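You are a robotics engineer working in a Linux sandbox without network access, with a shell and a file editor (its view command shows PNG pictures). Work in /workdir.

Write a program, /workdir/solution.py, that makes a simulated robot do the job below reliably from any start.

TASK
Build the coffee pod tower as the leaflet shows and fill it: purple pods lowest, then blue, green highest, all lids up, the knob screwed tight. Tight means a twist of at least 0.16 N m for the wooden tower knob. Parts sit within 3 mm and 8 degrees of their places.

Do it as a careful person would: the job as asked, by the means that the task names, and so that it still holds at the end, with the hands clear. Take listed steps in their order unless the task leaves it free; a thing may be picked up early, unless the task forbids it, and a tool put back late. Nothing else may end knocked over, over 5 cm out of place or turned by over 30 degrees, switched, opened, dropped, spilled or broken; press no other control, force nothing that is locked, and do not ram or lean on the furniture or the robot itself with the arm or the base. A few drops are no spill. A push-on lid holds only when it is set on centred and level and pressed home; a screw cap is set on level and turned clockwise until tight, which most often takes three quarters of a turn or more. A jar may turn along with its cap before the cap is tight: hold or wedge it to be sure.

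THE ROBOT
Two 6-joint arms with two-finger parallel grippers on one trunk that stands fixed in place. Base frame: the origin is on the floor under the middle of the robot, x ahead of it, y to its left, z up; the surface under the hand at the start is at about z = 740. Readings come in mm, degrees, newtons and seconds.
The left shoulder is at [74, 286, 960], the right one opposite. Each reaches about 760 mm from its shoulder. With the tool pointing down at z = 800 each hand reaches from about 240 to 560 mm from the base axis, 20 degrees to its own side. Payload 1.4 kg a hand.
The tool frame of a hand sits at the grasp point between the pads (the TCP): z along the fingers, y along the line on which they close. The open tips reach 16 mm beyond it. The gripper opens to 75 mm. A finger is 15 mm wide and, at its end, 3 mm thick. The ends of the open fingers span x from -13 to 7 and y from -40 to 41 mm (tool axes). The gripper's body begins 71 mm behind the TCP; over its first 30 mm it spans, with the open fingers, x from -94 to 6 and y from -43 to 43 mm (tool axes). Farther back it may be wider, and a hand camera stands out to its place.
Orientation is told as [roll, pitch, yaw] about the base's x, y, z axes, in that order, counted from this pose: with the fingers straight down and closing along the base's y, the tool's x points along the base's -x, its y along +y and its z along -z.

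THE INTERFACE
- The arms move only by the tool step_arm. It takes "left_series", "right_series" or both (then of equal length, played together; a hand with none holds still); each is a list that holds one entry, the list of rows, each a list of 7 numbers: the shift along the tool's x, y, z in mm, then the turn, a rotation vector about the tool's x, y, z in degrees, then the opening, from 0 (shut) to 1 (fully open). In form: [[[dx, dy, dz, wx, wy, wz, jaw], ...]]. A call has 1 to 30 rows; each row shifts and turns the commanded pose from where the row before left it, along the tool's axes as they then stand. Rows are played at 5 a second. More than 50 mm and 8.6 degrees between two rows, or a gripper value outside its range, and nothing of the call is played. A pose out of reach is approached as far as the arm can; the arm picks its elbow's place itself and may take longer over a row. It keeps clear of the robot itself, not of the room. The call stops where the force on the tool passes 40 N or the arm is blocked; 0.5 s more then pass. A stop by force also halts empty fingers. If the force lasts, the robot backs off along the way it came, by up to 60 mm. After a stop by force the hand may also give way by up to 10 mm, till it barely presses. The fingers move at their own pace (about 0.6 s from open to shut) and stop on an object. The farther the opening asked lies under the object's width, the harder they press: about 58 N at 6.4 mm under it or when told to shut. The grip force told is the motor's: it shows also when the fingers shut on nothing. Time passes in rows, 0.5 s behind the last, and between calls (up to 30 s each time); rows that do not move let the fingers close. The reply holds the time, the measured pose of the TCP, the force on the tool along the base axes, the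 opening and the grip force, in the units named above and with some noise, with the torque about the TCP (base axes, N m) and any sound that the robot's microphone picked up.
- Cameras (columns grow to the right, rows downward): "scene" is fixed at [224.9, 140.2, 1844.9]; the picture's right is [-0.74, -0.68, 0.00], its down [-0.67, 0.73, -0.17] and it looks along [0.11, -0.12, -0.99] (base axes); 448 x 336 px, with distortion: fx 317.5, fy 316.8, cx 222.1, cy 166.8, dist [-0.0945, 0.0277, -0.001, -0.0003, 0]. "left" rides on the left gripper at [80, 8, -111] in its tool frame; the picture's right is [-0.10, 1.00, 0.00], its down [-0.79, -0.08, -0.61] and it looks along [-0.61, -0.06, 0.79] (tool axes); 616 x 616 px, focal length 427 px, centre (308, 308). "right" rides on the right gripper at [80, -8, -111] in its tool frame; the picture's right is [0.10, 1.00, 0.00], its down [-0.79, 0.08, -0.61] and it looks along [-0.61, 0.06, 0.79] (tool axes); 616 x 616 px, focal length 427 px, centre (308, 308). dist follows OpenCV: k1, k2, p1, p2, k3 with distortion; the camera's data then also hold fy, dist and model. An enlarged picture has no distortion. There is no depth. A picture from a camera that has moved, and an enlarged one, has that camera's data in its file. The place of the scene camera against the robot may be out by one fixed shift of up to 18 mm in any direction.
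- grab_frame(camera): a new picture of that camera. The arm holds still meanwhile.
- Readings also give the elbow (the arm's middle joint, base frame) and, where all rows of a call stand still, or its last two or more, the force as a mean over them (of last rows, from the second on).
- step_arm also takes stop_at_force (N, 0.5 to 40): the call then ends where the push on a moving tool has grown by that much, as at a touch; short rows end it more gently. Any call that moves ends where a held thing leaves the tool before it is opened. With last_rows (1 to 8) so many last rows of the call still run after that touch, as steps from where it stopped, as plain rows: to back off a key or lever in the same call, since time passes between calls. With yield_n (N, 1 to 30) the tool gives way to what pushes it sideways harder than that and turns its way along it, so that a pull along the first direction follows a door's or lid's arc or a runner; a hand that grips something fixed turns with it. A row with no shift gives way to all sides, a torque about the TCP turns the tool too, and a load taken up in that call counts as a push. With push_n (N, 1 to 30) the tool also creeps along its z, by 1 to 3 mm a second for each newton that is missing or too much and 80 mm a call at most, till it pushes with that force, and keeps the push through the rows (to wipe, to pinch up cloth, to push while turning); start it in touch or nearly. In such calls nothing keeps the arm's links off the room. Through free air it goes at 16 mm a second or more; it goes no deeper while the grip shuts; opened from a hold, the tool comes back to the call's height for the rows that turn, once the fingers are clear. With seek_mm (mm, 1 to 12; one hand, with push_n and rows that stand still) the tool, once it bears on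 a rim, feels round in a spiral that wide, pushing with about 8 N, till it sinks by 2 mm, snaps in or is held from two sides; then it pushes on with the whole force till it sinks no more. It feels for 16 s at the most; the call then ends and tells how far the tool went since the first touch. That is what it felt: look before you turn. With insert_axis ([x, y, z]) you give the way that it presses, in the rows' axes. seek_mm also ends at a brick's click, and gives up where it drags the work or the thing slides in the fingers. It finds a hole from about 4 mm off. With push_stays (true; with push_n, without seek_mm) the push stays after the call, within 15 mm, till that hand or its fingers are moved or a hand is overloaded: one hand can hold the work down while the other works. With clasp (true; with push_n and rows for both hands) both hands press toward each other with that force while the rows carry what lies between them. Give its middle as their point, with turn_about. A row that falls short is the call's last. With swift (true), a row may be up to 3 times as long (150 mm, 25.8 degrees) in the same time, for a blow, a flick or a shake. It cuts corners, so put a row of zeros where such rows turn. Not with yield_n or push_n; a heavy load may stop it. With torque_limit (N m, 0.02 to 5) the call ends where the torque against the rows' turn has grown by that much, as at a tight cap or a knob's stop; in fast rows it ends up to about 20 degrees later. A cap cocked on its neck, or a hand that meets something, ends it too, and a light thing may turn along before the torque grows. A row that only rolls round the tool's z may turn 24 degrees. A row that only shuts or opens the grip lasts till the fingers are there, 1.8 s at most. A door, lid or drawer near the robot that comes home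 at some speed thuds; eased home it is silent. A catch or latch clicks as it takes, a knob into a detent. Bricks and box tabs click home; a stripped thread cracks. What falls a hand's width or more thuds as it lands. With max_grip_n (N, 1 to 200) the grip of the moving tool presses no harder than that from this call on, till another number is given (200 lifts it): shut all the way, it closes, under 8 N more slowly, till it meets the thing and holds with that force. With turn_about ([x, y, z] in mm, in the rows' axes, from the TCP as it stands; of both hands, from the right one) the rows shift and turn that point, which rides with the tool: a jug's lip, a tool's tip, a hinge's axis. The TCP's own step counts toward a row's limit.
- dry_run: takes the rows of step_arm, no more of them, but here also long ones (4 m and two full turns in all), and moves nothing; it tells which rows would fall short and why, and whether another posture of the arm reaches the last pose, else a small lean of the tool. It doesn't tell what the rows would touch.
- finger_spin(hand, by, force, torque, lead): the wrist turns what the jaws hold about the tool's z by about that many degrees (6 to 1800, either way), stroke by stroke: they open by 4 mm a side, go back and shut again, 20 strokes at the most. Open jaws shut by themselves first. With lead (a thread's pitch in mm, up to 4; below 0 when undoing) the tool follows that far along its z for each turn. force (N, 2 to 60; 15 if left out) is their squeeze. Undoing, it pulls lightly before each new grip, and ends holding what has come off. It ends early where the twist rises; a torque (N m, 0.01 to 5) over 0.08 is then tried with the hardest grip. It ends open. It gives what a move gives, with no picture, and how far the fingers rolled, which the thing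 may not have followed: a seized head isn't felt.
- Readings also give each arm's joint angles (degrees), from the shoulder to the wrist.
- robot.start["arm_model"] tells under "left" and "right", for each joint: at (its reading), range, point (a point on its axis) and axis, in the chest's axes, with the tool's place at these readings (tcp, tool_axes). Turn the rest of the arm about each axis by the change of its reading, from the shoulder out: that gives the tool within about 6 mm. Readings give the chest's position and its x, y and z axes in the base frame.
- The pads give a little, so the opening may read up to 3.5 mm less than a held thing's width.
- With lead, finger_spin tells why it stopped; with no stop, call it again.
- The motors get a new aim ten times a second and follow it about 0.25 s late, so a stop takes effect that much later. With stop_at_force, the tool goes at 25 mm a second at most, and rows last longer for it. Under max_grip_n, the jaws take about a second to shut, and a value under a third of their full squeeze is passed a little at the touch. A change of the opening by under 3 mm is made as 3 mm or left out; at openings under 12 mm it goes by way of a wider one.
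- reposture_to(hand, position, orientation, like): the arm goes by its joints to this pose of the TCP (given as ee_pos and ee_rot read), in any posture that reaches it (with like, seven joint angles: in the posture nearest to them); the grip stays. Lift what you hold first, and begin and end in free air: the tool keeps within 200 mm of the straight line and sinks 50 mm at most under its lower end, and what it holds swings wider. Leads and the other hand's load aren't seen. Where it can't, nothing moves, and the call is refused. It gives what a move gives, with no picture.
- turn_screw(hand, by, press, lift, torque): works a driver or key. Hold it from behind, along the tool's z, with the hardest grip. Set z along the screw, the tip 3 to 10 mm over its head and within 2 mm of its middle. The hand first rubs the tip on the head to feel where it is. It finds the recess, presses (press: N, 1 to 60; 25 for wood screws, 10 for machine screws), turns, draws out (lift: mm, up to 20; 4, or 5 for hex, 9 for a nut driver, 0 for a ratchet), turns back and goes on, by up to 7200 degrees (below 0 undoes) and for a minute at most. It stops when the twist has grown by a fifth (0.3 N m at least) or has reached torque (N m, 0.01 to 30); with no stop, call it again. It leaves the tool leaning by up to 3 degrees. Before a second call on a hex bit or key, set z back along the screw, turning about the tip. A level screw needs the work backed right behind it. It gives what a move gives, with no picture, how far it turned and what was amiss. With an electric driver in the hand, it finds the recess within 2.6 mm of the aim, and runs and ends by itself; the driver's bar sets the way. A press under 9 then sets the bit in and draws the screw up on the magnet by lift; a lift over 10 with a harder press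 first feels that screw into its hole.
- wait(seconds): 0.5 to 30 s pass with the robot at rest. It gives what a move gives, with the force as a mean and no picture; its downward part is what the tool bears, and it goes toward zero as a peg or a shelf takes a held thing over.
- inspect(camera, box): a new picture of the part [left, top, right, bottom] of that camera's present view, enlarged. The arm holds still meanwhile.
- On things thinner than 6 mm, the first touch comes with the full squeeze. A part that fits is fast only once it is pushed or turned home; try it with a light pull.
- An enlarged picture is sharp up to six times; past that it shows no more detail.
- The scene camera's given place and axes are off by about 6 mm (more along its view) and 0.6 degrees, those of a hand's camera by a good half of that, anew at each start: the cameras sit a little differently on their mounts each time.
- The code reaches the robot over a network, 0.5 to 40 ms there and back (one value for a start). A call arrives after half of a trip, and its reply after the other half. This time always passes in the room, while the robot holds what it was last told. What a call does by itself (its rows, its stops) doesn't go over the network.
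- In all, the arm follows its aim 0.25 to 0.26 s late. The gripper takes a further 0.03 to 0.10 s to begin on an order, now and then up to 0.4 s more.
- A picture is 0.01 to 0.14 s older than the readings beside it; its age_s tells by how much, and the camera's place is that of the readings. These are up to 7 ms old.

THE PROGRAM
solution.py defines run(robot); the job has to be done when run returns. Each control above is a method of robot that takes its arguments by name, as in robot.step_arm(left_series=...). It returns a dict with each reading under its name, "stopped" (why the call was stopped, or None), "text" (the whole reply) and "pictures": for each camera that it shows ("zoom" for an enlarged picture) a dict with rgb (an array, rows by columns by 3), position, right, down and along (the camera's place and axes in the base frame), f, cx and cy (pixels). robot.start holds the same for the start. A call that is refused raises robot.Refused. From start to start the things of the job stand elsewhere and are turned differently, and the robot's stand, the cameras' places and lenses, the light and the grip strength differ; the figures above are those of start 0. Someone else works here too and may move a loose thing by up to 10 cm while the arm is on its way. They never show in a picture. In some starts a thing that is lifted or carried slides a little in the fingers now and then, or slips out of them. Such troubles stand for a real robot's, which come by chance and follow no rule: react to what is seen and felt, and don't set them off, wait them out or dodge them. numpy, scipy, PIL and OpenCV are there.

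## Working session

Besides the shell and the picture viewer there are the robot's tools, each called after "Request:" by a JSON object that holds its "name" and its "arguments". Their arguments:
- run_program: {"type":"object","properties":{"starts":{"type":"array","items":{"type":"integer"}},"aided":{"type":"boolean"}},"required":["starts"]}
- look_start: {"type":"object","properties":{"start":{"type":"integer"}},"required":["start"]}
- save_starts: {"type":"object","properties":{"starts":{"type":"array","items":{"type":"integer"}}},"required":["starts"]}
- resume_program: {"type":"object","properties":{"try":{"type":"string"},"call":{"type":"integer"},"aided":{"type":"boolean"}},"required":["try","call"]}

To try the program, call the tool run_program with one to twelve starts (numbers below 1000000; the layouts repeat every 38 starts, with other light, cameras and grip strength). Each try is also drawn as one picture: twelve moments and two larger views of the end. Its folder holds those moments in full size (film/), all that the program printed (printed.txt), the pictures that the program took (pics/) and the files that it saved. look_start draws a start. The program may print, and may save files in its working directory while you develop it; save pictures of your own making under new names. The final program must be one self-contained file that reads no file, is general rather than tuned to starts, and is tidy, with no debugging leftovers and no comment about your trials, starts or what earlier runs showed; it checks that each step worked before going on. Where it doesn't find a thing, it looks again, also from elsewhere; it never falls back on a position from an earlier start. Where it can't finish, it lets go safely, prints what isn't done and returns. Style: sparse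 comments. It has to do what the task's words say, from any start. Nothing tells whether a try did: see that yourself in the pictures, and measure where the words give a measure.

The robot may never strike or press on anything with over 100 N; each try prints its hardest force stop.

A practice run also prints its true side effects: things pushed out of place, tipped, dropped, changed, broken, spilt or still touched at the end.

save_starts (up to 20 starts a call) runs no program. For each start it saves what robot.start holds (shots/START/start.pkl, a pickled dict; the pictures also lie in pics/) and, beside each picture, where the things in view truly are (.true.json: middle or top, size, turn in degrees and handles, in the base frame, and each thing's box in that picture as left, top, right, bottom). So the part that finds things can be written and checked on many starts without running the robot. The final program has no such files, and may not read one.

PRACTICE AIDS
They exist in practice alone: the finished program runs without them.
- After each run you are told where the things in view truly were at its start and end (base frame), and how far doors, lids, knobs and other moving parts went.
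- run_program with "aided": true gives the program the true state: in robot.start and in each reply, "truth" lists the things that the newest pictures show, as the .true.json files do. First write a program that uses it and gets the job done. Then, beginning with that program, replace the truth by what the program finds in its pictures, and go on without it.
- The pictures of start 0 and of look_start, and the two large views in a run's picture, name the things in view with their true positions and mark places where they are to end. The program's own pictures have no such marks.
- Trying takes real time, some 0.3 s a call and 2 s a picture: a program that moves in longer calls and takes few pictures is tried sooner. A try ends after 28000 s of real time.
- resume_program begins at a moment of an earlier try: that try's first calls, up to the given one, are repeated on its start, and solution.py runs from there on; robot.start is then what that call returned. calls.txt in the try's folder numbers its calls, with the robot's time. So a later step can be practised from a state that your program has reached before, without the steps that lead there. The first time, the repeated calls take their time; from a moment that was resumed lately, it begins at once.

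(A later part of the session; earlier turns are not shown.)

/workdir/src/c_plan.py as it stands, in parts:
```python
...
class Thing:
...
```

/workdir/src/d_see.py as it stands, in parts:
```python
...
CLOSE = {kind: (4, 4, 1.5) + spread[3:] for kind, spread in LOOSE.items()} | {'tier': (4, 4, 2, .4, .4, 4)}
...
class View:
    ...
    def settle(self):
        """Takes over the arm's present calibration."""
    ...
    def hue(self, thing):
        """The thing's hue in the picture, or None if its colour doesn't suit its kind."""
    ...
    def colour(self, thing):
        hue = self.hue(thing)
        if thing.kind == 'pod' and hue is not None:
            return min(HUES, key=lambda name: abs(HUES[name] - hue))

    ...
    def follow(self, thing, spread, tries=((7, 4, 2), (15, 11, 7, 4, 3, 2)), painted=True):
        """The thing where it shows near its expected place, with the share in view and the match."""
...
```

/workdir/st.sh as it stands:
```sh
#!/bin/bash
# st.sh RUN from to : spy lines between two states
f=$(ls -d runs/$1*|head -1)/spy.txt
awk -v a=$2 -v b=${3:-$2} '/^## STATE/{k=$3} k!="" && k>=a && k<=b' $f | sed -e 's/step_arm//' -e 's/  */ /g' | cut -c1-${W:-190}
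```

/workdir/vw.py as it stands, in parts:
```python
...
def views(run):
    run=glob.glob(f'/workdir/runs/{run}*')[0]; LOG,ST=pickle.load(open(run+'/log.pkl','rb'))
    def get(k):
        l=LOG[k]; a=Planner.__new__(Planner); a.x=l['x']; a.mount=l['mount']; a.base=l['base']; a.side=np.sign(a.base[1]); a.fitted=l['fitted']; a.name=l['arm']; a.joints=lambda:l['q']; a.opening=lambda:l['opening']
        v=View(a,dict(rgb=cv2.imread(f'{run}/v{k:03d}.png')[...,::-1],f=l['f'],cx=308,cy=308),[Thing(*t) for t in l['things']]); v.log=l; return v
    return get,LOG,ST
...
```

Request:
{"name": "run_program", "arguments": {"starts": [37,38,39,40,41,42,43,45], "aided": true}}

```text
start 37: the program ran to its end; ended at 1936 s after 1651 calls; force stops 0; side effects: none; picture: runs/038_start37/film.png
truly, at the start (base frame, mm): pod tower foot middle [469.0, 92.0, 851.0], turned 92.0 degrees; black tier middle [461.0, 444.0, 755.0], turned -90.0 degrees; purple pod middle [258.0, 24.0, 762.0], turned -177.0 degrees; purple pod middle [336.0, -138.0, 766.0], turned -20.0 degrees; purple pod middle [260.0, -298.0, 766.0], turned 69.0 degrees; purple pod middle [424.0, -221.0, 766.0], turned -180.0 degrees; chrome sleeve middle [493.0, -87.0, 764.0], turned -90.0 degrees; black tier middle [462.0, 272.0, 755.0], turned -90.0 degrees; blue pod middle [257.0, -217.0, 766.0], turned -65.0 degrees; blue pod middle [336.0, -59.0, 766.0], turned 5.0 degrees; blue pod middle [415.0, -138.0, 766.0], turned 75.0 degrees; chrome sleeve middle [483.0, -373.0, 760.0], turned -83.0 degrees; black tier middle [290.0, 271.0, 755.0], turned -90.0 degrees; green pod middle [257.0, -138.0, 766.0], turned -40.0 degrees; green pod middle [213.0, -374.0, 762.0], turned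 -82.0 degrees; green pod middle [399.0, -311.0, 766.0], turned 173.0 degrees
truly, at the end (base frame, mm): pod tower foot middle [415.0, 92.0, 851.0], turned 60.0 degrees; black tier middle [415.0, 93.0, 829.0], turned -121.0 degrees; purple pod middle [367.0, 82.0, 782.0], turned -41.0 degrees; black tier middle [415.0, 92.0, 767.0], turned -123.0 degrees; blue pod middle [404.0, 141.0, 844.0], turned -53.0 degrees; blue pod middle [367.0, 81.0, 844.0], turned 67.0 degrees; black tier middle [415.0, 92.0, 891.0], turned -31.0 degrees; green pod middle [464.0, 105.0, 906.0], turned 31.0 degrees; green pod middle [429.0, 44.0, 906.0], turned -1.0 degrees; green pod middle [367.0, 80.0, 906.0], turned 173.0 degrees; green pod middle [404.0, 142.0, 906.0], turned 40.0 degrees; chrome sleeve middle [415.0, 92.0, 922.0], turned 115.0 degrees; brass collar middle [415.0, 92.0, 946.0], turned -132.0 degrees; wooden tower knob middle [415.0, 92.0, 966.0], turned -119.0 degrees; ginger tin middle [335.0, -635.0, 778.0], turned -95.0 degrees; nutmeg tin middle [415.0, -635.0, 778.0], turned -84.0 degrees
calls 1651 views 170 time 1936.2 cpu 222 tower 21

start 38: the program ran to its end; ended at 2100 s after 1769 calls; force stops 0; side effects: none; picture: runs/038_start38/film.png
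truly, at the start (base frame, mm): pod tower foot middle [554.0, 43.0, 851.0], turned -107.0 degrees; black tier middle [561.0, 408.0, 755.0], turned -90.0 degrees; purple pod middle [350.0, -12.0, 762.0], turned -76.0 degrees; purple pod middle [436.0, -188.0, 766.0], turned -20.0 degrees; purple pod middle [436.0, -346.0, 766.0], turned 50.0 degrees; purple pod middle [615.0, -291.0, 766.0], turned 49.0 degrees; chrome sleeve middle [593.0, -137.0, 764.0], turned -90.0 degrees; black tier middle [561.0, 236.0, 755.0], turned -90.0 degrees; blue pod middle [357.0, -267.0, 766.0], turned -65.0 degrees; blue pod middle [366.0, 75.0, 762.0], turned 19.0 degrees; blue pod middle [515.0, -188.0, 766.0], turned 75.0 degrees; blue pod middle [515.0, -346.0, 766.0], turned 145.0 degrees; chrome sleeve middle [426.0, -418.0, 760.0], turned -28.0 degrees; black tier middle [389.0, 236.0, 755.0], turned -90.0 degrees; green pod middle [357.0, -188.0, 766.0], turned -40.0 degrees; green pod middle [332.0, -349.0, 766.0], turned -147.0 degrees
truly, at the end (base frame, mm): pod tower foot middle [416.0, 47.0, 851.0], turned -125.0 degrees; black tier middle [416.0, 47.0, 891.0], turned -126.0 degrees; purple pod middle [366.0, 39.0, 782.0], turned -116.0 degrees; purple pod middle [425.0, -1.0, 782.0], turned -81.0 degrees; purple pod middle [406.0, 97.0, 782.0], turned -172.0 degrees; chrome sleeve middle [416.0, 47.0, 922.0], turned -61.0 degrees; black tier middle [416.0, 47.0, 829.0], turned -125.0 degrees; blue pod middle [425.0, -2.0, 844.0], turned 3.0 degrees; blue pod middle [368.0, 38.0, 844.0], turned -14.0 degrees; blue pod middle [408.0, 96.0, 844.0], turned 154.0 degrees; black tier middle [416.0, 48.0, 767.0], turned -125.0 degrees; green pod middle [424.0, -3.0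, 906.0], turned 41.0 degrees; green pod middle [467.0, 55.0, 906.0], turned -88.0 degrees; green pod middle [409.0, 96.0, 906.0], turned 170.0 degrees; green pod middle [367.0, 40.0, 906.0], turned 38.0 degrees; brass collar middle [416.0, 47.0, 946.0], turned 170.0 degrees
[state 1 tower 0 call 160 view 42] Trying again: the purple pod is not where it was
calls 1769 views 183 time 2100.5 cpu 254 tower 21

start 39: the program ran to its end; ended at 2035 s after 1741 calls; force stops 0; side effects: none; picture: runs/038_start39/film.png
truly, at the start (base frame, mm): pod tower foot middle [527.0, 85.0, 851.0], turned -94.0 degrees; black tier middle [549.0, 445.0, 755.0], turned -92.0 degrees; purple pod middle [357.0, -59.0, 766.0], turned -90.0 degrees; purple pod middle [436.0, -138.0, 766.0], turned -20.0 degrees; purple pod middle [436.0, -296.0, 766.0], turned 50.0 degrees; purple pod middle [530.0, -230.0, 766.0], turned 82.0 degrees; chrome sleeve middle [593.0, -87.0, 764.0], turned -90.0 degrees; black tier middle [542.0, 273.0, 755.0], turned -92.0 degrees; blue pod middle [357.0, -217.0, 766.0], turned -65.0 degrees; blue pod middle [436.0, -59.0, 766.0], turned 5.0 degrees; blue pod middle [515.0, -138.0, 766.0], turned 75.0 degrees; blue pod middle [583.0, -362.0, 762.0], turned -170.0 degrees; chrome sleeve middle [474.0, -363.0, 760.0], turned -49.0 degrees; black tier middle [370.0, 280.0, 755.0], turned -92.0 degrees; green pod middle [357.0, -138.0, 766.0], turned -40.0 degrees; green pod middle [357.0, -296.0, 766.0], turned 30.0 degrees
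truly, at the end (base frame, mm): pod tower foot middle [425.0, 93.0, 851.0], turned -120.0 degrees; black tier middle [426.0, 94.0, 891.0], turned -124.0 degrees; purple pod middle [376.0, 82.0, 782.0], turned -32.0 degrees; purple pod middle [414.0, 142.0, 782.0], turned 72.0 degrees; chrome sleeve middle [425.0, 94.0, 922.0], turned -45.0 degrees; black tier middle [425.0, 94.0, 767.0], turned -121.0 degrees; blue pod middle [415.0, 143.0, 844.0], turned -86.0 degrees; blue pod middle [377.0, 83.0, 844.0], turned 13.0 degrees; black tier middle [426.0, 94.0, 829.0], turned -122.0 degrees; green pod middle [378.0, 84.0, 906.0], turned -31.0 degrees; green pod middle [435.0, 46.0, 906.0], turned 99.0 degrees; green pod middle [474.0, 104.0, 906.0], turned 163.0 degrees; green pod middle [416.0, 142.0, 906.0], turned -86.0 degrees; brass collar middle [425.0, 93.0, 946.0], turned -112.0 degrees; wooden tower knob middle [425.0, 93.0, 966.0], turned 25.0 degrees; ginger tin middle [435.0, -635.0, 778.0], turned -95.0 degrees
calls 1741 views 172 time 2034.8 cpu 232 tower 21

start 40: the program ran to its end; ended at 1926 s after 1652 calls; force stops 0; side effects: none; picture: runs/038_start40/film.png
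truly, at the start (base frame, mm): pod tower foot middle [524.0, 184.0, 851.0], turned -91.0 degrees; black tier middle [559.0, 537.0, 755.0], turned -92.0 degrees; purple pod middle [394.0, 157.0, 762.0], turned -144.0 degrees; purple pod middle [436.0, -38.0, 766.0], turned -20.0 degrees; purple pod middle [436.0, -196.0, 766.0], turned 50.0 degrees; purple pod middle [599.0, -128.0, 766.0], turned 148.0 degrees; chrome sleeve middle [593.0, 13.0, 764.0], turned -90.0 degrees; black tier middle [554.0, 365.0, 755.0], turned -92.0 degrees; blue pod middle [357.0, -117.0, 766.0], turned -65.0 degrees; blue pod middle [436.0, 41.0, 766.0], turned 5.0 degrees; blue pod middle [515.0, -38.0, 766.0], turned 75.0 degrees; blue pod middle [515.0, -196.0, 766.0], turned 145.0 degrees; chrome sleeve middle [595.0, -53.0, 764.0], turned -130.0 degrees; black tier middle [382.0, 370.0, 755.0], turned -92.0 degrees; green pod middle [357.0, -38.0, 766.0], turned -40.0 degrees; green pod middle [357.0, -196.0, 766.0], turned 30.0 degrees
truly, at the end (base frame, mm): pod tower foot middle [388.0, 197.0, 851.0], turned -107.0 degrees; black tier middle [389.0, 197.0, 891.0], turned -109.0 degrees; purple pod middle [345.0, 174.0, 782.0], turned 39.0 degrees; purple pod middle [412.0, 153.0, 782.0], turned -133.0 degrees; black tier middle [388.0, 197.0, 829.0], turned -107.0 degrees; blue pod middle [345.0, 174.0, 844.0], turned 4.0 degrees; blue pod middle [366.0, 241.0, 844.0], turned 96.0 degrees; blue pod middle [412.0, 154.0, 844.0], turned -145.0 degrees; black tier middle [389.0, 196.0, 767.0], turned -108.0 degrees; green pod middle [345.0, 175.0, 906.0], turned 22.0 degrees; green pod middle [367.0, 242.0, 906.0], turned 20.0 degrees; green pod middle [411.0, 153.0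, 906.0], turned 60.0 degrees; green pod middle [433.0, 219.0, 906.0], turned 170.0 degrees; chrome sleeve middle [388.0, 197.0, 922.0], turned 137.0 degrees; brass collar middle [388.0, 197.0, 946.0], turned 76.0 degrees; wooden tower knob middle [388.0, 197.0, 966.0], turned -32.0 degrees
calls 1652 views 168 time 1925.8 cpu 198 tower 21

start 41: the program ran to its end; ended at 1992 s after 1675 calls; force stops 0; side effects: none; picture: runs/038_start41/film.png
truly, at the start (base frame, mm): pod tower foot middle [599.0, 50.0, 851.0], turned -98.0 degrees; black tier middle [590.0, 406.0, 755.0], turned -90.0 degrees; purple pod middle [407.0, -109.0, 766.0], turned -90.0 degrees; purple pod middle [486.0, -188.0, 766.0], turned -20.0 degrees; purple pod middle [383.0, -438.0, 762.0], turned -56.0 degrees; purple pod middle [565.0, -267.0, 766.0], turned 120.0 degrees; chrome sleeve middle [643.0, -137.0, 764.0], turned -90.0 degrees; black tier middle [590.0, 234.0, 755.0], turned -90.0 degrees; blue pod middle [407.0, -267.0, 766.0], turned -65.0 degrees; blue pod middle [506.0, -106.0, 766.0], turned 123.0 degrees; blue pod middle [565.0, -188.0, 766.0], turned 75.0 degrees; blue pod middle [558.0, -365.0, 766.0], turned 148.0 degrees; chrome sleeve middle [476.0, -346.0, 764.0], turned 114.0 degrees; black tier middle [418.0, 234.0, 755.0], turned -90.0 degrees; green pod middle [407.0, -188.0, 766.0], turned -40.0 degrees; green pod middle [407.0, -346.0, 766.0], turned 30.0 degrees
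truly, at the end (base frame, mm): pod tower foot middle [409.0, 45.0, 851.0], turned -126.0 degrees; black tier middle [410.0, 45.0, 891.0], turned -124.0 degrees; chrome sleeve middle [409.0, 45.0, 922.0], turned -69.0 degrees; black tier middle [410.0, 45.0, 829.0], turned -36.0 degrees; blue pod middle [361.0, 37.0, 844.0], turned 143.0 degrees; blue pod middle [402.0, 95.0, 844.0], turned 126.0 degrees; black tier middle [410.0, 45.0, 767.0], turned -126.0 degrees; green pod middle [361.0, 36.0, 906.0], turned -30.0 degrees; green pod middle [420.0, -3.0, 906.0], turned 139.0 degrees; green pod middle [401.0, 96.0, 906.0], turned 171.0 degrees; green pod middle [458.0, 55.0, 906.0], turned 130.0 degrees; brass collar middle [409.0, 45.0, 946.0], turned -153.0 degrees; wooden tower knob middle [409.0, 45.0, 966.0], turned 36.0 degrees
[state 1 tower 0 call 182 view 42] Trying again: stopped in row 4 (left hand): the arm was blocked; the commanded pose is now the measured one
[state 12 tower 5 call 460 view 67] Trying again: the purple pod is not where it was
calls 1675 views 172 time 1992.2 cpu 226 tower 21

start 42: the program ran to its end; ended at 1236 s after 821 calls; force stops 0; side effects: none; picture: runs/038_start42/film.png
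truly, at the start (base frame, mm): pod tower foot middle [467.0, 56.0, 851.0], turned -87.0 degrees; black tier middle [511.0, 408.0, 755.0], turned -90.0 degrees; purple pod middle [374.0, -100.0, 766.0], turned 63.0 degrees; purple pod middle [373.0, -183.0, 766.0], turned -19.0 degrees; purple pod middle [459.0, -332.0, 766.0], turned -80.0 degrees; purple pod middle [553.0, -291.0, 766.0], turned -48.0 degrees; chrome sleeve middle [530.0, -130.0, 764.0], turned -89.0 degrees; black tier middle [511.0, 236.0, 755.0], turned -90.0 degrees; blue pod middle [295.0, -263.0, 766.0], turned -64.0 degrees; blue pod middle [334.0, 17.0, 762.0], turned 49.0 degrees; blue pod middle [452.0, -182.0, 766.0], turned 76.0 degrees; blue pod middle [525.0, -419.0, 762.0], turned -141.0 degrees; chrome sleeve middle [456.0, -278.0, 764.0], turned -93.0 degrees; black tier middle [339.0, 236.0, 755.0], turned -90.0 degrees; green pod middle [294.0, -184.0, 766.0], turned -39.0 degrees; green pod middle [296.0, -342.0, 766.0], turned 31.0 degrees
truly, at the end (base frame, mm): black tier middle [511.0, 408.0, 755.0], turned -90.0 degrees; chrome sleeve middle [530.0, -130.0, 764.0], turned -89.0 degrees; blue pod middle [295.0, -263.0, 766.0], turned -64.0 degrees; blue pod middle [452.0, -182.0, 766.0], turned 76.0 degrees; blue pod middle [525.0, -419.0, 762.0], turned -141.0 degrees; chrome sleeve middle [456.0, -278.0, 764.0], turned -93.0 degrees; green pod middle [296.0, -342.0, 766.0], turned 31.0 degrees; green pod middle [374.0, -262.0, 766.0], turned 101.0 degrees; green pod middle [451.0, -103.0, 766.0], turned 171.0 degrees; chrome sleeve middle [365.0, -419.0, 760.0], turned -54.0 degrees; brass collar middle [405.0, 476.0, 748.0], turned -52.0 degrees; wooden tower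 knob middle [342.0, 352.0, 759.0], turned -45.0 degrees; ginger tin middle [385.0, -685.0, 778.0], turned -95.0 degrees; tier tray middle [425.0, 322.0, 746.0], turned -90.0 degrees; nutmeg tin middle [465.0, -685.0, 778.0], turned -84.0 degrees; paprika tin middle [390.0, -780.0, 778.0], turned -86.0 degrees
[state 2 tower 1 call 300 view 71] Trying again: stopped in row 4 (left hand): the held thing left the tool; the commanded pose is now the measured one
[state 14 tower 5 call 820 view 161] Traceback (most recent call last):
  File "solution.py", line 2168, in step
    try: return _step(self)
                ~~~~~^^^^^^
  File "solution.py", line 2040, in step
    self.add(self.due()[0])
    ~~~~~~~~^^^^^^^^^^^^^^^
  File "solution.py", line 2128, in g
    try: r = f(self, *a, **k)
             ~^^^^^^^^^^^^^^^
  File "solution.py", line 1927, in add
    return self.hunt(targets[0])
           ~~~~~~~~~^^^^^^^^^^^^
  File "solution.py", line 2128, in g
    try: r = f(self, *a, **k)
             ~^^^^^^^^^^^^^^^
  File "solution.py", line 1467, in hunt
    tried.append(guess.middle())
                 ^^^^^^^^^^^^
AttributeError: 'NoneType' object has no attribute 'middle'

 last):
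  File "solution.py", line 2158, in work
    try: _work(self)
         ~~~~~^^^^^^
  File "solution.py", line 2060, in work
    self.build()
    ~~~~~~~~~~^^
  File "solution.py", line 2053, in build
    self.step()
    ~~~~~~~~~^^
  File "solution.py", line 2168, in step
    try: return _step(self)
                ~~~~~^^^^^^
  File "solution.py", line 2040, in step
    self.add(self.due()[0])
    ~~~~~~~~^^^^^^^^^^^^^^^
  File "solution.py", line 2128, in g
    try: r = f(self, *a, **k)
             ~^^^^^^^^^^^^^^^
  File "solution.py", line 1927, in add
    return self.hunt(targets[0])
           ~~~~~~~~~^^^^^^^^^^^^
  File "solution.py", line 2128, in g
    try: r = f(self, *a, **k)
             ~^^^^^^^^^^^^^^^
  File "solution.py", line 1467, in hunt
    tried.append(guess.middle())
                 ^^^^^^^^^^^^
AttributeError: 'NoneType' object has no attribute 'middle'

Not finished ('NoneType' object has no attribute 'middle'). Still to do: purple pod, sleeve, tier, blue pod, blue pod, blue pod, blue pod, sleeve, tier, green pod, green pod, green pod, green pod, sleeve, washer, knob, tightening the knob
calls 821 views 161 time 1236.5 cpu 258 tower 5

start 43: the program ran to its end; ended at 2599 s after 2422 calls; force stops 0; side effects: none; picture: runs/038_start43/film.png
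truly, at the start (base frame, mm): pod tower foot middle [537.0, 55.0, 851.0], turned -85.0 degrees; black tier middle [561.0, 408.0, 755.0], turned -90.0 degrees; purple pod middle [342.0, 5.0, 762.0], turned -37.0 degrees; purple pod middle [436.0, -188.0, 766.0], turned -20.0 degrees; purple pod middle [436.0, -346.0, 766.0], turned 50.0 degrees; purple pod middle [603.0, -307.0, 766.0], turned 127.0 degrees; chrome sleeve middle [593.0, -137.0, 764.0], turned -90.0 degrees; black tier middle [561.0, 236.0, 755.0], turned -90.0 degrees; blue pod middle [357.0, -267.0, 766.0], turned -65.0 degrees; blue pod middle [453.0, -84.0, 766.0], turned 13.0 degrees; blue pod middle [515.0, -188.0, 766.0], turned 75.0 degrees; blue pod middle [515.0, -346.0, 766.0], turned 145.0 degrees; chrome sleeve middle [594.0, -406.0, 760.0], turned -74.0 degrees; black tier middle [389.0, 236.0, 755.0], turned -90.0 degrees; green pod middle [357.0, -188.0, 766.0], turned -40.0 degrees; green pod middle [357.0, -346.0, 766.0], turned 30.0 degrees
truly, at the end (base frame, mm): black tier middle [398.0, 55.0, 891.0], turned -133.0 degrees; purple pod middle [400.0, 105.0, 782.0], turned 124.0 degrees; black tier middle [398.0, 55.0, 829.0], turned -137.0 degrees; blue pod middle [349.0, 57.0, 844.0], turned 4.0 degrees; blue pod middle [401.0, 105.0, 844.0], turned -115.0 degrees; chrome sleeve middle [398.0, 56.0, 922.0], turned -25.0 degrees; black tier middle [398.0, 55.0, 767.0], turned -136.0 degrees; green pod middle [349.0, 54.0, 906.0], turned -59.0 degrees; green pod middle [448.0, 57.0, 906.0], turned 49.0 degrees; green pod middle [397.0, 105.0, 906.0], turned 161.0 degrees; green pod middle [400.0, 6.0, 906.0], turned -88.0 degrees; brass collar middle [398.0, 55.0, 946.0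], turned -101.0 degrees; wooden tower knob middle [398.0, 55.0, 966.0], turned -43.0 degrees; ginger tin middle [435.0, -685.0, 778.0], turned -95.0 degrees
[state 4 tower 1 call 258 view 51] Trying again: the tier is not where it was
[state 21 tower 7 call 829 view 97] Trying again: the tier sticks on the post
[state 25 tower 7 call 982 view 109] Trying again: the tier sticks on the post
[state 29 tower 7 call 1124 view 121] Trying again: the tier sticks on the post
[state 62 tower 20 call 2072 view 192] Trying again: the knob did not go in
calls 2422 views 219 time 2598.9 cpu 257 tower 21

start 45: the program ran to its end; ended at 1970 s after 1730 calls; force stops 0; side effects: none; picture: runs/038_start45/film.png
truly, at the start (base frame, mm): pod tower foot middle [419.0, 147.0, 851.0], turned -92.0 degrees; black tier middle [461.0, 508.0, 755.0], turned -90.0 degrees; purple pod middle [263.0, 17.0, 766.0], turned 34.0 degrees; purple pod middle [340.0, -79.0, 766.0], turned -19.0 degrees; purple pod middle [342.0, -237.0, 766.0], turned 51.0 degrees; purple pod middle [420.0, -157.0, 766.0], turned 121.0 degrees; chrome sleeve middle [496.0, -27.0, 764.0], turned -89.0 degrees; black tier middle [461.0, 336.0, 755.0], turned -90.0 degrees; blue pod middle [262.0, -159.0, 766.0], turned -64.0 degrees; blue pod middle [339.0, 0.0, 766.0], turned 6.0 degrees; blue pod middle [419.0, -78.0, 766.0], turned 76.0 degrees; blue pod middle [253.0, -324.0, 762.0], turned 9.0 degrees; chrome sleeve middle [497.0, -117.0, 764.0], turned -89.0 degrees; black tier middle [289.0, 336.0, 755.0], turned -90.0 degrees; green pod middle [261.0, -80.0, 766.0], turned -39.0 degrees; green pod middle [263.0, -238.0, 766.0], turned 31.0 degrees
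truly, at the end (base frame, mm): pod tower foot middle [419.0, 147.0, 851.0], turned -92.0 degrees; black tier middle [419.0, 147.0, 829.0], turned 177.0 degrees; purple pod middle [386.0, 184.0, 782.0], turned 41.0 degrees; black tier middle [419.0, 147.0, 767.0], turned -93.0 degrees; blue pod middle [386.0, 184.0, 844.0], turned 95.0 degrees; black tier middle [419.0, 147.0, 891.0], turned 178.0 degrees; green pod middle [386.0, 184.0, 906.0], turned -10.0 degrees; green pod middle [454.0, 111.0, 906.0], turned 51.0 degrees; green pod middle [456.0, 182.0, 906.0], turned 171.0 degrees; green pod middle [382.0, 114.0, 906.0], turned 150.0 degrees; chrome sleeve middle [419.0, 147.0, 922.0], turned -75.0 degrees; brass collar middle [419.0, 147.0, 946.0], turned 84.0 degrees; wooden tower knob middle [419.0, 147.0, 966.0], turned -100.0 degrees; ginger tin middle [335.0, -585.0, 778.0], turned -95.0 degrees; tier tray middle [375.0, 422.0, 746.0], turned -90.0 degrees; paprika tin middle [340.0, -680.0, 778.0], turned -86.0 degrees
calls 1730 views 161 time 1969.7 cpu 222 tower 21
```

```bash
cd /workdir; ./st.sh 038_start42 0 14 | grep '##' | grep -v -e 'follow' -e 'sink' -e gauge -e align -e perch -e tumbled | cut -c1-170 | head -150
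```

```text
## STATE 0 tower 0 call 204 t 385.5 cpu 149
## view 64 [-31.2 424.1 912.1 1. -10. ]
## > carry_foot (<foot [471.8 61.4 739.3] lean 0.0 yaw 0.0>)
## view 65 [-30.1 405.9 905. 0. -25. ]
## STATE 1 tower 0 call 233 t 421.3 cpu 150
## view 66 [-37. 350.4 900.3 1.2 -20. ]
## > feel_post (<foot [407. 45.8 740.2] lean 0.1 yaw 0.0>)
## view 67 [-36.2 360.2 905. 0. -25. ]
## view 68 [-36. 360.4 905. 0. -25. ]
## STATE 2 tower 1 call 277 t 471.6 cpu 152
## > add (tier)
## > take (plan(6.1 left <tier [515.9 243.1 742.8] lean 0.0 yaw 0.4> [ -2.7 418.9 762.6 -41.8 -40. ] (3, (7, 0, 16), 56, 200, 44.2)))
## view 69 [ -7.4 449.4 837.7 -29.7 -10. ]
## view 70 [ -2.9 417.1 813.3 -41.7 -40. ]
## > put (left, (<tier [407.7 46.4 756. ] lean 0.0 yaw 75.2>), True)
## > exact (left, [ 382.6 89.7 1005. 300.3 -40.9], <tier [407.7 46.4 756. ] lean 0.0 yaw 75.2>, True)
## > sight (left, [ 382.6 89.7 1005. 300.3 -40.9], <tier [407.7 46.4 756. ] lean 0.0 yaw 75.2>)
## ! sight Trouble('stopped in row 4 (left hand): the held thing left the tool; the commanded pose is now the measured one')
## ! exact Trouble('stopped in row 4 (left hand): the held thing left the tool; the commanded pose is now the measured one')
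## ! put Trouble('stopped in row 4 (left hand): the held thing left the tool; the commanded pose is now the measured one')
## ! add Trouble('stopped in row 4 (left hand): the held thing left the tool; the commanded pose is now the measured one')
## STATE 3 tower 1 call 300 t 495.4 cpu 154
## > locate ()
## STATE 4 tower 0 call 301 t 496.5 cpu 154
## > hunt (<tier [502. 168.2 744. ] lean 0.0 yaw 0.0>)
## view 71 [-17.5 454.8 865.5 0.9 0. ]
## > examine (<tier [487.5 240. 742. ] lean 0.0 yaw -3.1>)
## view 72 [-10.8 421.7 834.3 47.8 -20. ]
## view 73 [ -6.5 411.3 834.3 -46.5 -20. ]
## < examine <tier [491.8 241. 745. ] lean 0.6 yaw -3.6>
## STATE 5 tower 0 call 311 t 509.7 cpu 155
## view 74 [-37.3 350.8 900.3 1.2 -20. ]
## > feel_post (<foot [407.3 45.9 740.3] lean 0.0 yaw 75.2>)
## view 75 [-36.2 360.3 905. 0. -25. ]
## view 76 [-36. 360.1 905. 0. -25. ]
## STATE 6 tower 1 call 346 t 557.2 cpu 157
## > add (tier)
## > take (plan(6.6 left <tier [491.8 241. 745. ] lean 0.6 yaw -3.6> [ -2.8 397.5 765.1 -45.7 -40. ] (3, (7, 0, 16), 56, 200, 44.2)))
## view 77 [ -8.1 425.7 839.9 -29.7 -10. ]
## view 78 [ -3. 398.4 813.3 -45.9 -40. ]
## > put (left, (<tier [408. 46.3 756. ] lean 0.0 yaw 74.7>), True)
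## > exact (left, [ 383.4 89.4 1005. 299.7 -40.8], <tier [408. 46.3 756. ] lean 0.0 yaw 74.7>, True)
## > sight (left, [ 383.4 89.4 1005. 299.7 -40.8], <tier [408. 46.3 756. ] lean 0.0 yaw 74.7>)
## view 79 [ -23.5 428.4 1005. -36.8 -40.8]
## view 80 [ -44.6 356.5 1005. -15.7 -40.8]
## view 81 [ -33.1 385.9 1005. -27.2 -40.8]
## < sight [ 0.8 -0.7 0. ]
## < exact ([382.1 92.5 777.1], R)
## > lower (left, <tier [408. 46.3 756. ] lean 0.0 yaw 74.7>, [382.1 92.5 777.1], R)
## > enter (left, [382.1 92.5 983.1], R, 9)
## < enter [382.1 92.5 983.1]
## > square (left, [382.1 92.5 777.1], R, 963.11)
## > thread (left, 755.50, 12)
## > slide (776.61, 12)
## < slide 27.26
## view 82 [-32.8 381.9 798.2 -26.8 -40.8]
## > slide (777.03, 12)
## < slide 27.79
## view 83 [-32.8 382.1 803.7 -26.7 -43.9]
## > slide (778.48, 12)
## < slide 27.03
## view 84 [-33. 382.2 803.9 -26.8 -43.3]
## > slide (777.85, 12)
## < slide 26.43
## view 85 [-32.8 382.8 804.6 -27. -43.8]
## > slide (775.26, 12)
## < slide 4.48
## STATE 7 tower 1 call 477 t 666.5 cpu 163
## > confirm (<tier [408. 46.3 756. ] lean 0.0 yaw 74.7>)
## view 86 [-37.2 378.4 939.9 1.1 -10. ]
## < confirm True
## STATE 8 tower 2 call 480 t 669.2 cpu 163
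## > add (purple pod)
## > take (plan(5.7 right <purple pod [ 379.1 -177.5 743.3] lean 0.7 yaw 0.0> [ 20.8 339.8 785.9 19.2 -10. ] (43, (-2, 0, 0), 64, 12, 49.6)))
## view 87 [ 21.9 336.6 843.3 14.1 -10. ]
## view 88 [ 20.7 338.7 837.6 19.3 -10. ]
## > put (right, (<purple pod [386.9 84.6 760. ] lean 0.0 yaw 0.0>, <purple pod [369.4 16. 760. ] lean 0.0 yaw 0.0>, <purple pod [438. -1.6 760. ] lean 0.0 yaw 0.0>, <pur
## > exact (right, [436.3 -0.5 830.5 -30. -9.9], <purple pod [438. -1.6 760. ] lean 0.0 yaw 0.0>, True)
## view 89 [ 38.5 480.9 830.5 -68.5 -9.9]
## < exact ([435.8 0.3 800.3], R)
## > lower (right, <purple pod [438. -1.6 760. ] lean 0.0 yaw 0.0>, [435.8 0.3 800.3], R)
## > enter (right, [435.8 0.3 809.3], R, 9)
## < enter [435.8 0.3 809.3]
## STATE 9 tower 2 call 521 t 714.7 cpu 168
## > confirm (<purple pod [438. -1.6 760. ] lean 0.0 yaw 0.0>)
## view 90 [ 38.6 481. 831.4 -68.4 -10. ]
## < confirm True
## STATE 10 tower 3 call 523 t 715.4 cpu 169
## > add (purple pod)
## > take (plan(5.7 right <purple pod [ 465.4 -328.9 743.8] lean 0.5 yaw 0.0> [ -3.9 405.3 785.6 -56.1 -40. ] (43, (-2, 0, 0), 64, 12, 49.6)))
## view 91 [ -3. 406.3 843.8 -31. -10. ]
## view 92 [ -3.7 405.5 836.5 -56.3 -40. ]
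## > put (right, (<purple pod [386.9 84.6 760. ] lean 0.0 yaw 0.0>, <purple pod [369.4 16. 760. ] lean 0.0 yaw 0.0>, <purple pod [455.6 67.1 760. ] lean 0.0 yaw 0.0>), Tr
## > exact (right, [367.7 15.1 829.9 30. -40.1], <purple pod [369.4 16. 760. ] lean 0.0 yaw 0.0>, True)
## view 93 [ 45.7 440.4 829.9 -15.7 -40.1]
## < exact ([366.3 13.7 798.9], R)
## > lower (right, <purple pod [369.4 16. 760. ] lean 0.0 yaw 0.0>, [366.3 13.7 798.9], R)
## > enter (right, [366.3 13.7 807.9], R, 9)
## < enter [366.3 13.7 807.9]
## STATE 11 tower 3 call 565 t 757.1 cpu 171
## > confirm (<purple pod [369.4 16. 760. ] lean 0.0 yaw 0.0>)
## view 94 [ 45.7 438.4 830. -15.8 -40.2]
## < confirm True
## STATE 12 tower 4 call 567 t 757.8 cpu 171
## > add (purple pod)
## > take (plan(7.3 right <purple pod [ 559.9 -286.8 743.4] lean 0.3 yaw 0.0> [ 1.5 497.9 786.1 -1.5 -10. ] (43, (-2, 0, 0), 64, 12, 49.6)))
## view 95 [ 2.2 496.4 843.4 -0.7 -10. ]
## view 96 [ 1.7 496.6 837.2 -1.7 -10. ]
## > put (right, (<purple pod [386.9 84.6 760. ] lean 0.0 yaw 0.0>, <purple pod [455.6 67.1 760. ] lean 0.0 yaw 0.0>), True)
## > exact (right, [386.4 82. 831.5 80. -9.7], <purple pod [386.9 84.6 760. ] lean 0.0 yaw 0.0>, True)
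## view 97 [ 49.5 502.4 831.6 30.5 -9.7]
## < exact ([387.6 81. 798.2], R)
## > lower (right, <purple pod [386.9 84.6 760. ] lean 0.0 yaw 0.0>, [387.6 81. 798.2], R)
## > enter (right, [387.6 81. 807.2], R, 9)
## < enter [387.6 81. 807.2]
## STATE 13 tower 4 call 610 t 804.4 cpu 176
## > confirm (<purple pod [386.9 84.6 760. ] lean 0.0 yaw 0.0>)
## view 98 [ 49.3 502.4 829.2 30.7 -9.6]
## < confirm True
## STATE 14 tower 5 call 612 t 805.1 cpu 176
## > add (purple pod)
## > hunt (<purple pod [455.6 67.1 760. ] lean 0.0 yaw 0.0>)
## view 99 [-31.7 459.6 890.5 46.2 0. ]
## view 100 [-32.1 481.4 901.9 50. -10. ]
## view 101 [-29.2 367.8 964.9 17.8 -0. ]
## view 102 [-33.6 422.6 966.9 -49.3 -10. ]
## view 103 [-11.3 491.2 890.3 -33.9 -20. ]
## > examine (<purple pod [376.7 44.3 816.6] lean 54.7 yaw -90.0>)
## view 104 [-44. 421. 910.9 78.1 -20. ]
## view 105 [-34.3 369.7 931.6 -51.5 -30. ]
## view 106 [-11. 379.9 912.5 16.9 -0. ]
## view 107 [-29.6 265.3 908.5 -31.2 -0. ]
## view 108 [ 49.7 355.1 901.6 -1. -0. ]
## > examine (<purple pod [ 362.1 -109.5 813. ] lean 84.6 yaw 105.6>)
## view 109 [ 33.9 354. 890.8 46.2 -20. ]
## view 110 [ 37.7 363.2 890.8 -47.6 -20. ]
## view 111 [ 27.2 436.7 903. 14.3 -0. ]
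## > examine (<purple pod [ 382.1 -110.2 788.3] lean 2.3 yaw 0.2>)
## view 112 [ 29.4 357.7 886.5 46.2 -20. ]
## view 113 [ 33.2 367. 886.5 -47.6 -20. ]
## view 114 [ 26.1 538. 884.7 16.4 -20. ]
## > examine (<purple pod [371.4 101.9 802.6] lean 10.0 yaw -0.3>)
## view 115 [-34.8 353.2 906. 17. -20. ]
## view 116 [-31.1 352. 906. -46.7 -20. ]
## view 117 [ -9.2 277.4 901.5 -49. -0. ]
## > examine (<purple pod [432.7 19.3 826.4] lean 74.6 yaw -87.0>)
## view 118 [ 37.1 463.4 908.1 61.4 -20. ]
## view 119 [ 37.5 486.5 883.9 -73.9 -10. ]
## view 120 [ 17.3 222.9 901.5 -1.6 -0. ]
## > examine (<purple pod [380.7 65.9 819.8] lean 50.2 yaw 74.1>)
```

View /workdir/runs/038_start42/film.png

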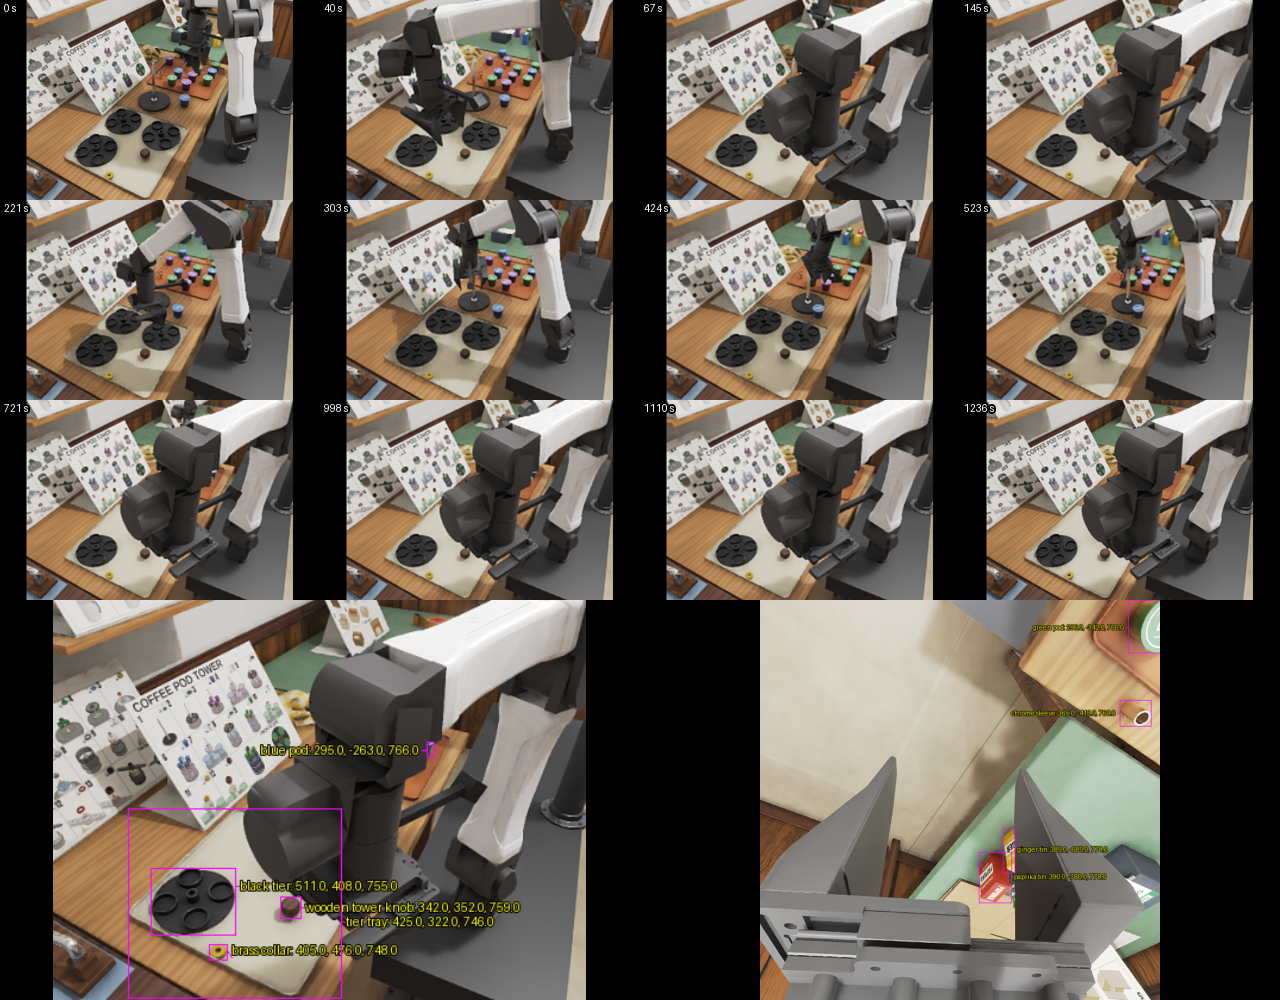

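```bash
cd /workdir && cat > t13.py <<'EOF'
from vw import *
get,LOG,ST=views('038_start42')
for k in (0,14): print([(c,p[:2].round()) for kk,p,R,c in ST[k]['loose'] if kk=='pod'])
pods=[Thing(*t) for t in ST[0]['loose'] if t[0]=='pod']
for k in list(range(0,64))+[87,88,108,111,112,113]:
    v=get(k); out=[]
    if not v.log['fitted']: v.arm.x=LOG[63-(LOG[63]['arm']!=v.arm.name)*0]['x'] if LOG[63]['arm']==v.arm.name else [l for l in LOG[:64] if l['arm']==v.arm.name][-1]['x']; v.arm.fitted=True; v.settle()
    for t in pods:
        f,seen,s=v.follow(t,CLOSE['pod'])
        if seen>.5 and s>.6: out.append(f'{t.colour[0]}({t.p[0]:.0f},{t.p[1]:.0f}):{v.hue(f) or 0:.0f}')
    if out: print(k,v.arm.name[0],' '.join(out))
EOF
OMP_NUM_THREADS=1 python t13.py | cut -c1-260; OMP_NUM_THREADS=1 python vw.py 038_start42 87 108 111 112
```

```text
[('purple', array([ 560., -287.])), ('green', array([ 381., -258.])), ('green', array([459., -97.])), ('blue', array([ 529., -413.])), ('blue', array([ 301., -260.])), ('purple', array([ 379., -177.])), ('green', array([ 300., -180.])), ('blue', array([ 459., 
[('green', array([ 381., -258.])), ('green', array([459., -97.])), ('blue', array([ 529., -413.])), ('blue', array([ 301., -260.])), ('green', array([ 300., -180.])), ('blue', array([ 459., -177.])), ('green', array([ 302., -339.])), ('blue', array([379., -94.
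0 l p(379,-177):245
1 l g(381,-258):171 b(301,-260):201 p(379,-177):236 g(300,-180):167 b(459,-177):204 b(379,-94):241
2 l g(381,-258):167 g(459,-97):157 p(379,-177):244 g(300,-180):163 b(459,-177):206 p(465,-329):248 b(379,-94):247
3 l g(459,-97):160 b(459,-177):212 p(465,-329):239 b(379,-94):252
10 r p(560,-287):282 g(381,-258):133 g(459,-97):132 b(301,-260):208 p(379,-177):287 g(300,-180):138 b(459,-177):205 p(465,-329):284 b(379,-94):287
11 r g(459,-97):124 p(379,-177):287 b(379,-94):287
12 r g(459,-97):130
13 r p(560,-287):279 g(459,-97):131 b(459,-177):210 b(379,-94):280
14 r p(560,-287):283 g(381,-258):132 b(301,-260):210 p(379,-177):288 g(300,-180):134 b(459,-177):215 p(465,-329):286 g(302,-339):127
15 r p(560,-287):288 g(381,-258):133 g(459,-97):135 b(529,-413):215 b(301,-260):210 p(379,-177):288 g(300,-180):138 b(459,-177):206 p(465,-329):287 g(302,-339):130 b(379,-94):287
16 r p(560,-287):287 b(529,-413):214
17 r g(381,-258):137 b(529,-413):207 b(301,-260):203 p(379,-177):288 b(459,-177):207 g(302,-339):128
18 r g(381,-258):134 b(529,-413):216 b(301,-260):210 p(379,-177):288 g(300,-180):138 b(459,-177):207 g(302,-339):134
20 r g(381,-258):128 p(379,-177):285 g(300,-180):138 b(459,-177):207
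21 r g(381,-258):136 b(301,-260):204 p(379,-177):287 b(459,-177):205 p(465,-329):280 g(302,-339):129
22 r p(560,-287):297 g(381,-258):126 g(459,-97):125 p(379,-177):280 g(300,-180):137 b(459,-177):218 b(379,-94):284
23 r p(560,-287):300 g(381,-258):122 g(459,-97):113 b(529,-413):213 b(301,-260):207 p(379,-177):285 g(300,-180):134 b(459,-177):223 b(379,-94):288
24 r g(459,-97):126 p(379,-177):283 b(459,-177):216 b(379,-94):287
25 r g(381,-258):136 p(379,-177):286 g(300,-180):131 b(459,-177):215 p(465,-329):288 b(379,-94):287
26 r p(379,-177):284 g(300,-180):129 b(459,-177):216 b(379,-94):283
27 r g(381,-258):130 b(301,-260):229 p(379,-177):293 g(300,-180):135 b(459,-177):216 g(302,-339):123
30 l p(560,-287):207 g(459,-97):179 b(529,-413):206 b(459,-177):201
31 l p(560,-287):213 g(381,-258):183 g(459,-97):177 b(529,-413):210 p(379,-177):224 b(459,-177):210 p(465,-329):224 b(379,-94):226
36 r g(381,-258):137 b(529,-413):206 g(302,-339):128
37 r g(381,-258):123 b(301,-260):207 p(379,-177):288 g(300,-180):137 b(459,-177):206 g(302,-339):124
38 r g(459,-97):133 b(379,-94):287
46 l p(560,-287):227 b(379,-94):243
47 r g(459,-97):135
48 r p(560,-287):278 b(459,-177):207 p(465,-329):286
49 r p(560,-287):285 b(529,-413):211
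50 r g(381,-258):136 b(529,-413):216 b(301,-260):203 b(459,-177):206 p(465,-329):288 g(302,-339):130
51 r g(381,-258):134 g(459,-97):134 b(301,-260):205 p(379,-177):287 g(300,-180):136 b(459,-177):217 p(465,-329):287 b(379,-94):286
52 r g(459,-97):123 b(379,-94):287
53 l g(459,-97):159
61 r g(459,-97):131
62 r p(560,-287):286 b(529,-413):212 b(459,-177):204
63 r b(529,-413):219 p(465,-329):286
87 r g(381,-258):124 g(459,-97):120 p(379,-177):284 g(300,-180):137 b(459,-177):220 b(379,-94):286
88 r g(381,-258):135 g(459,-97):126 p(379,-177):284 g(300,-180):137
108 r g(459,-97):124 b(379,-94):286
111 r g(459,-97):135 b(459,-177):214 b(379,-94):287
112 r g(459,-97):124 b(379,-94):282
113 r g(381,-258):124 g(459,-97):119 b(459,-177):218 b(379,-94):283
```

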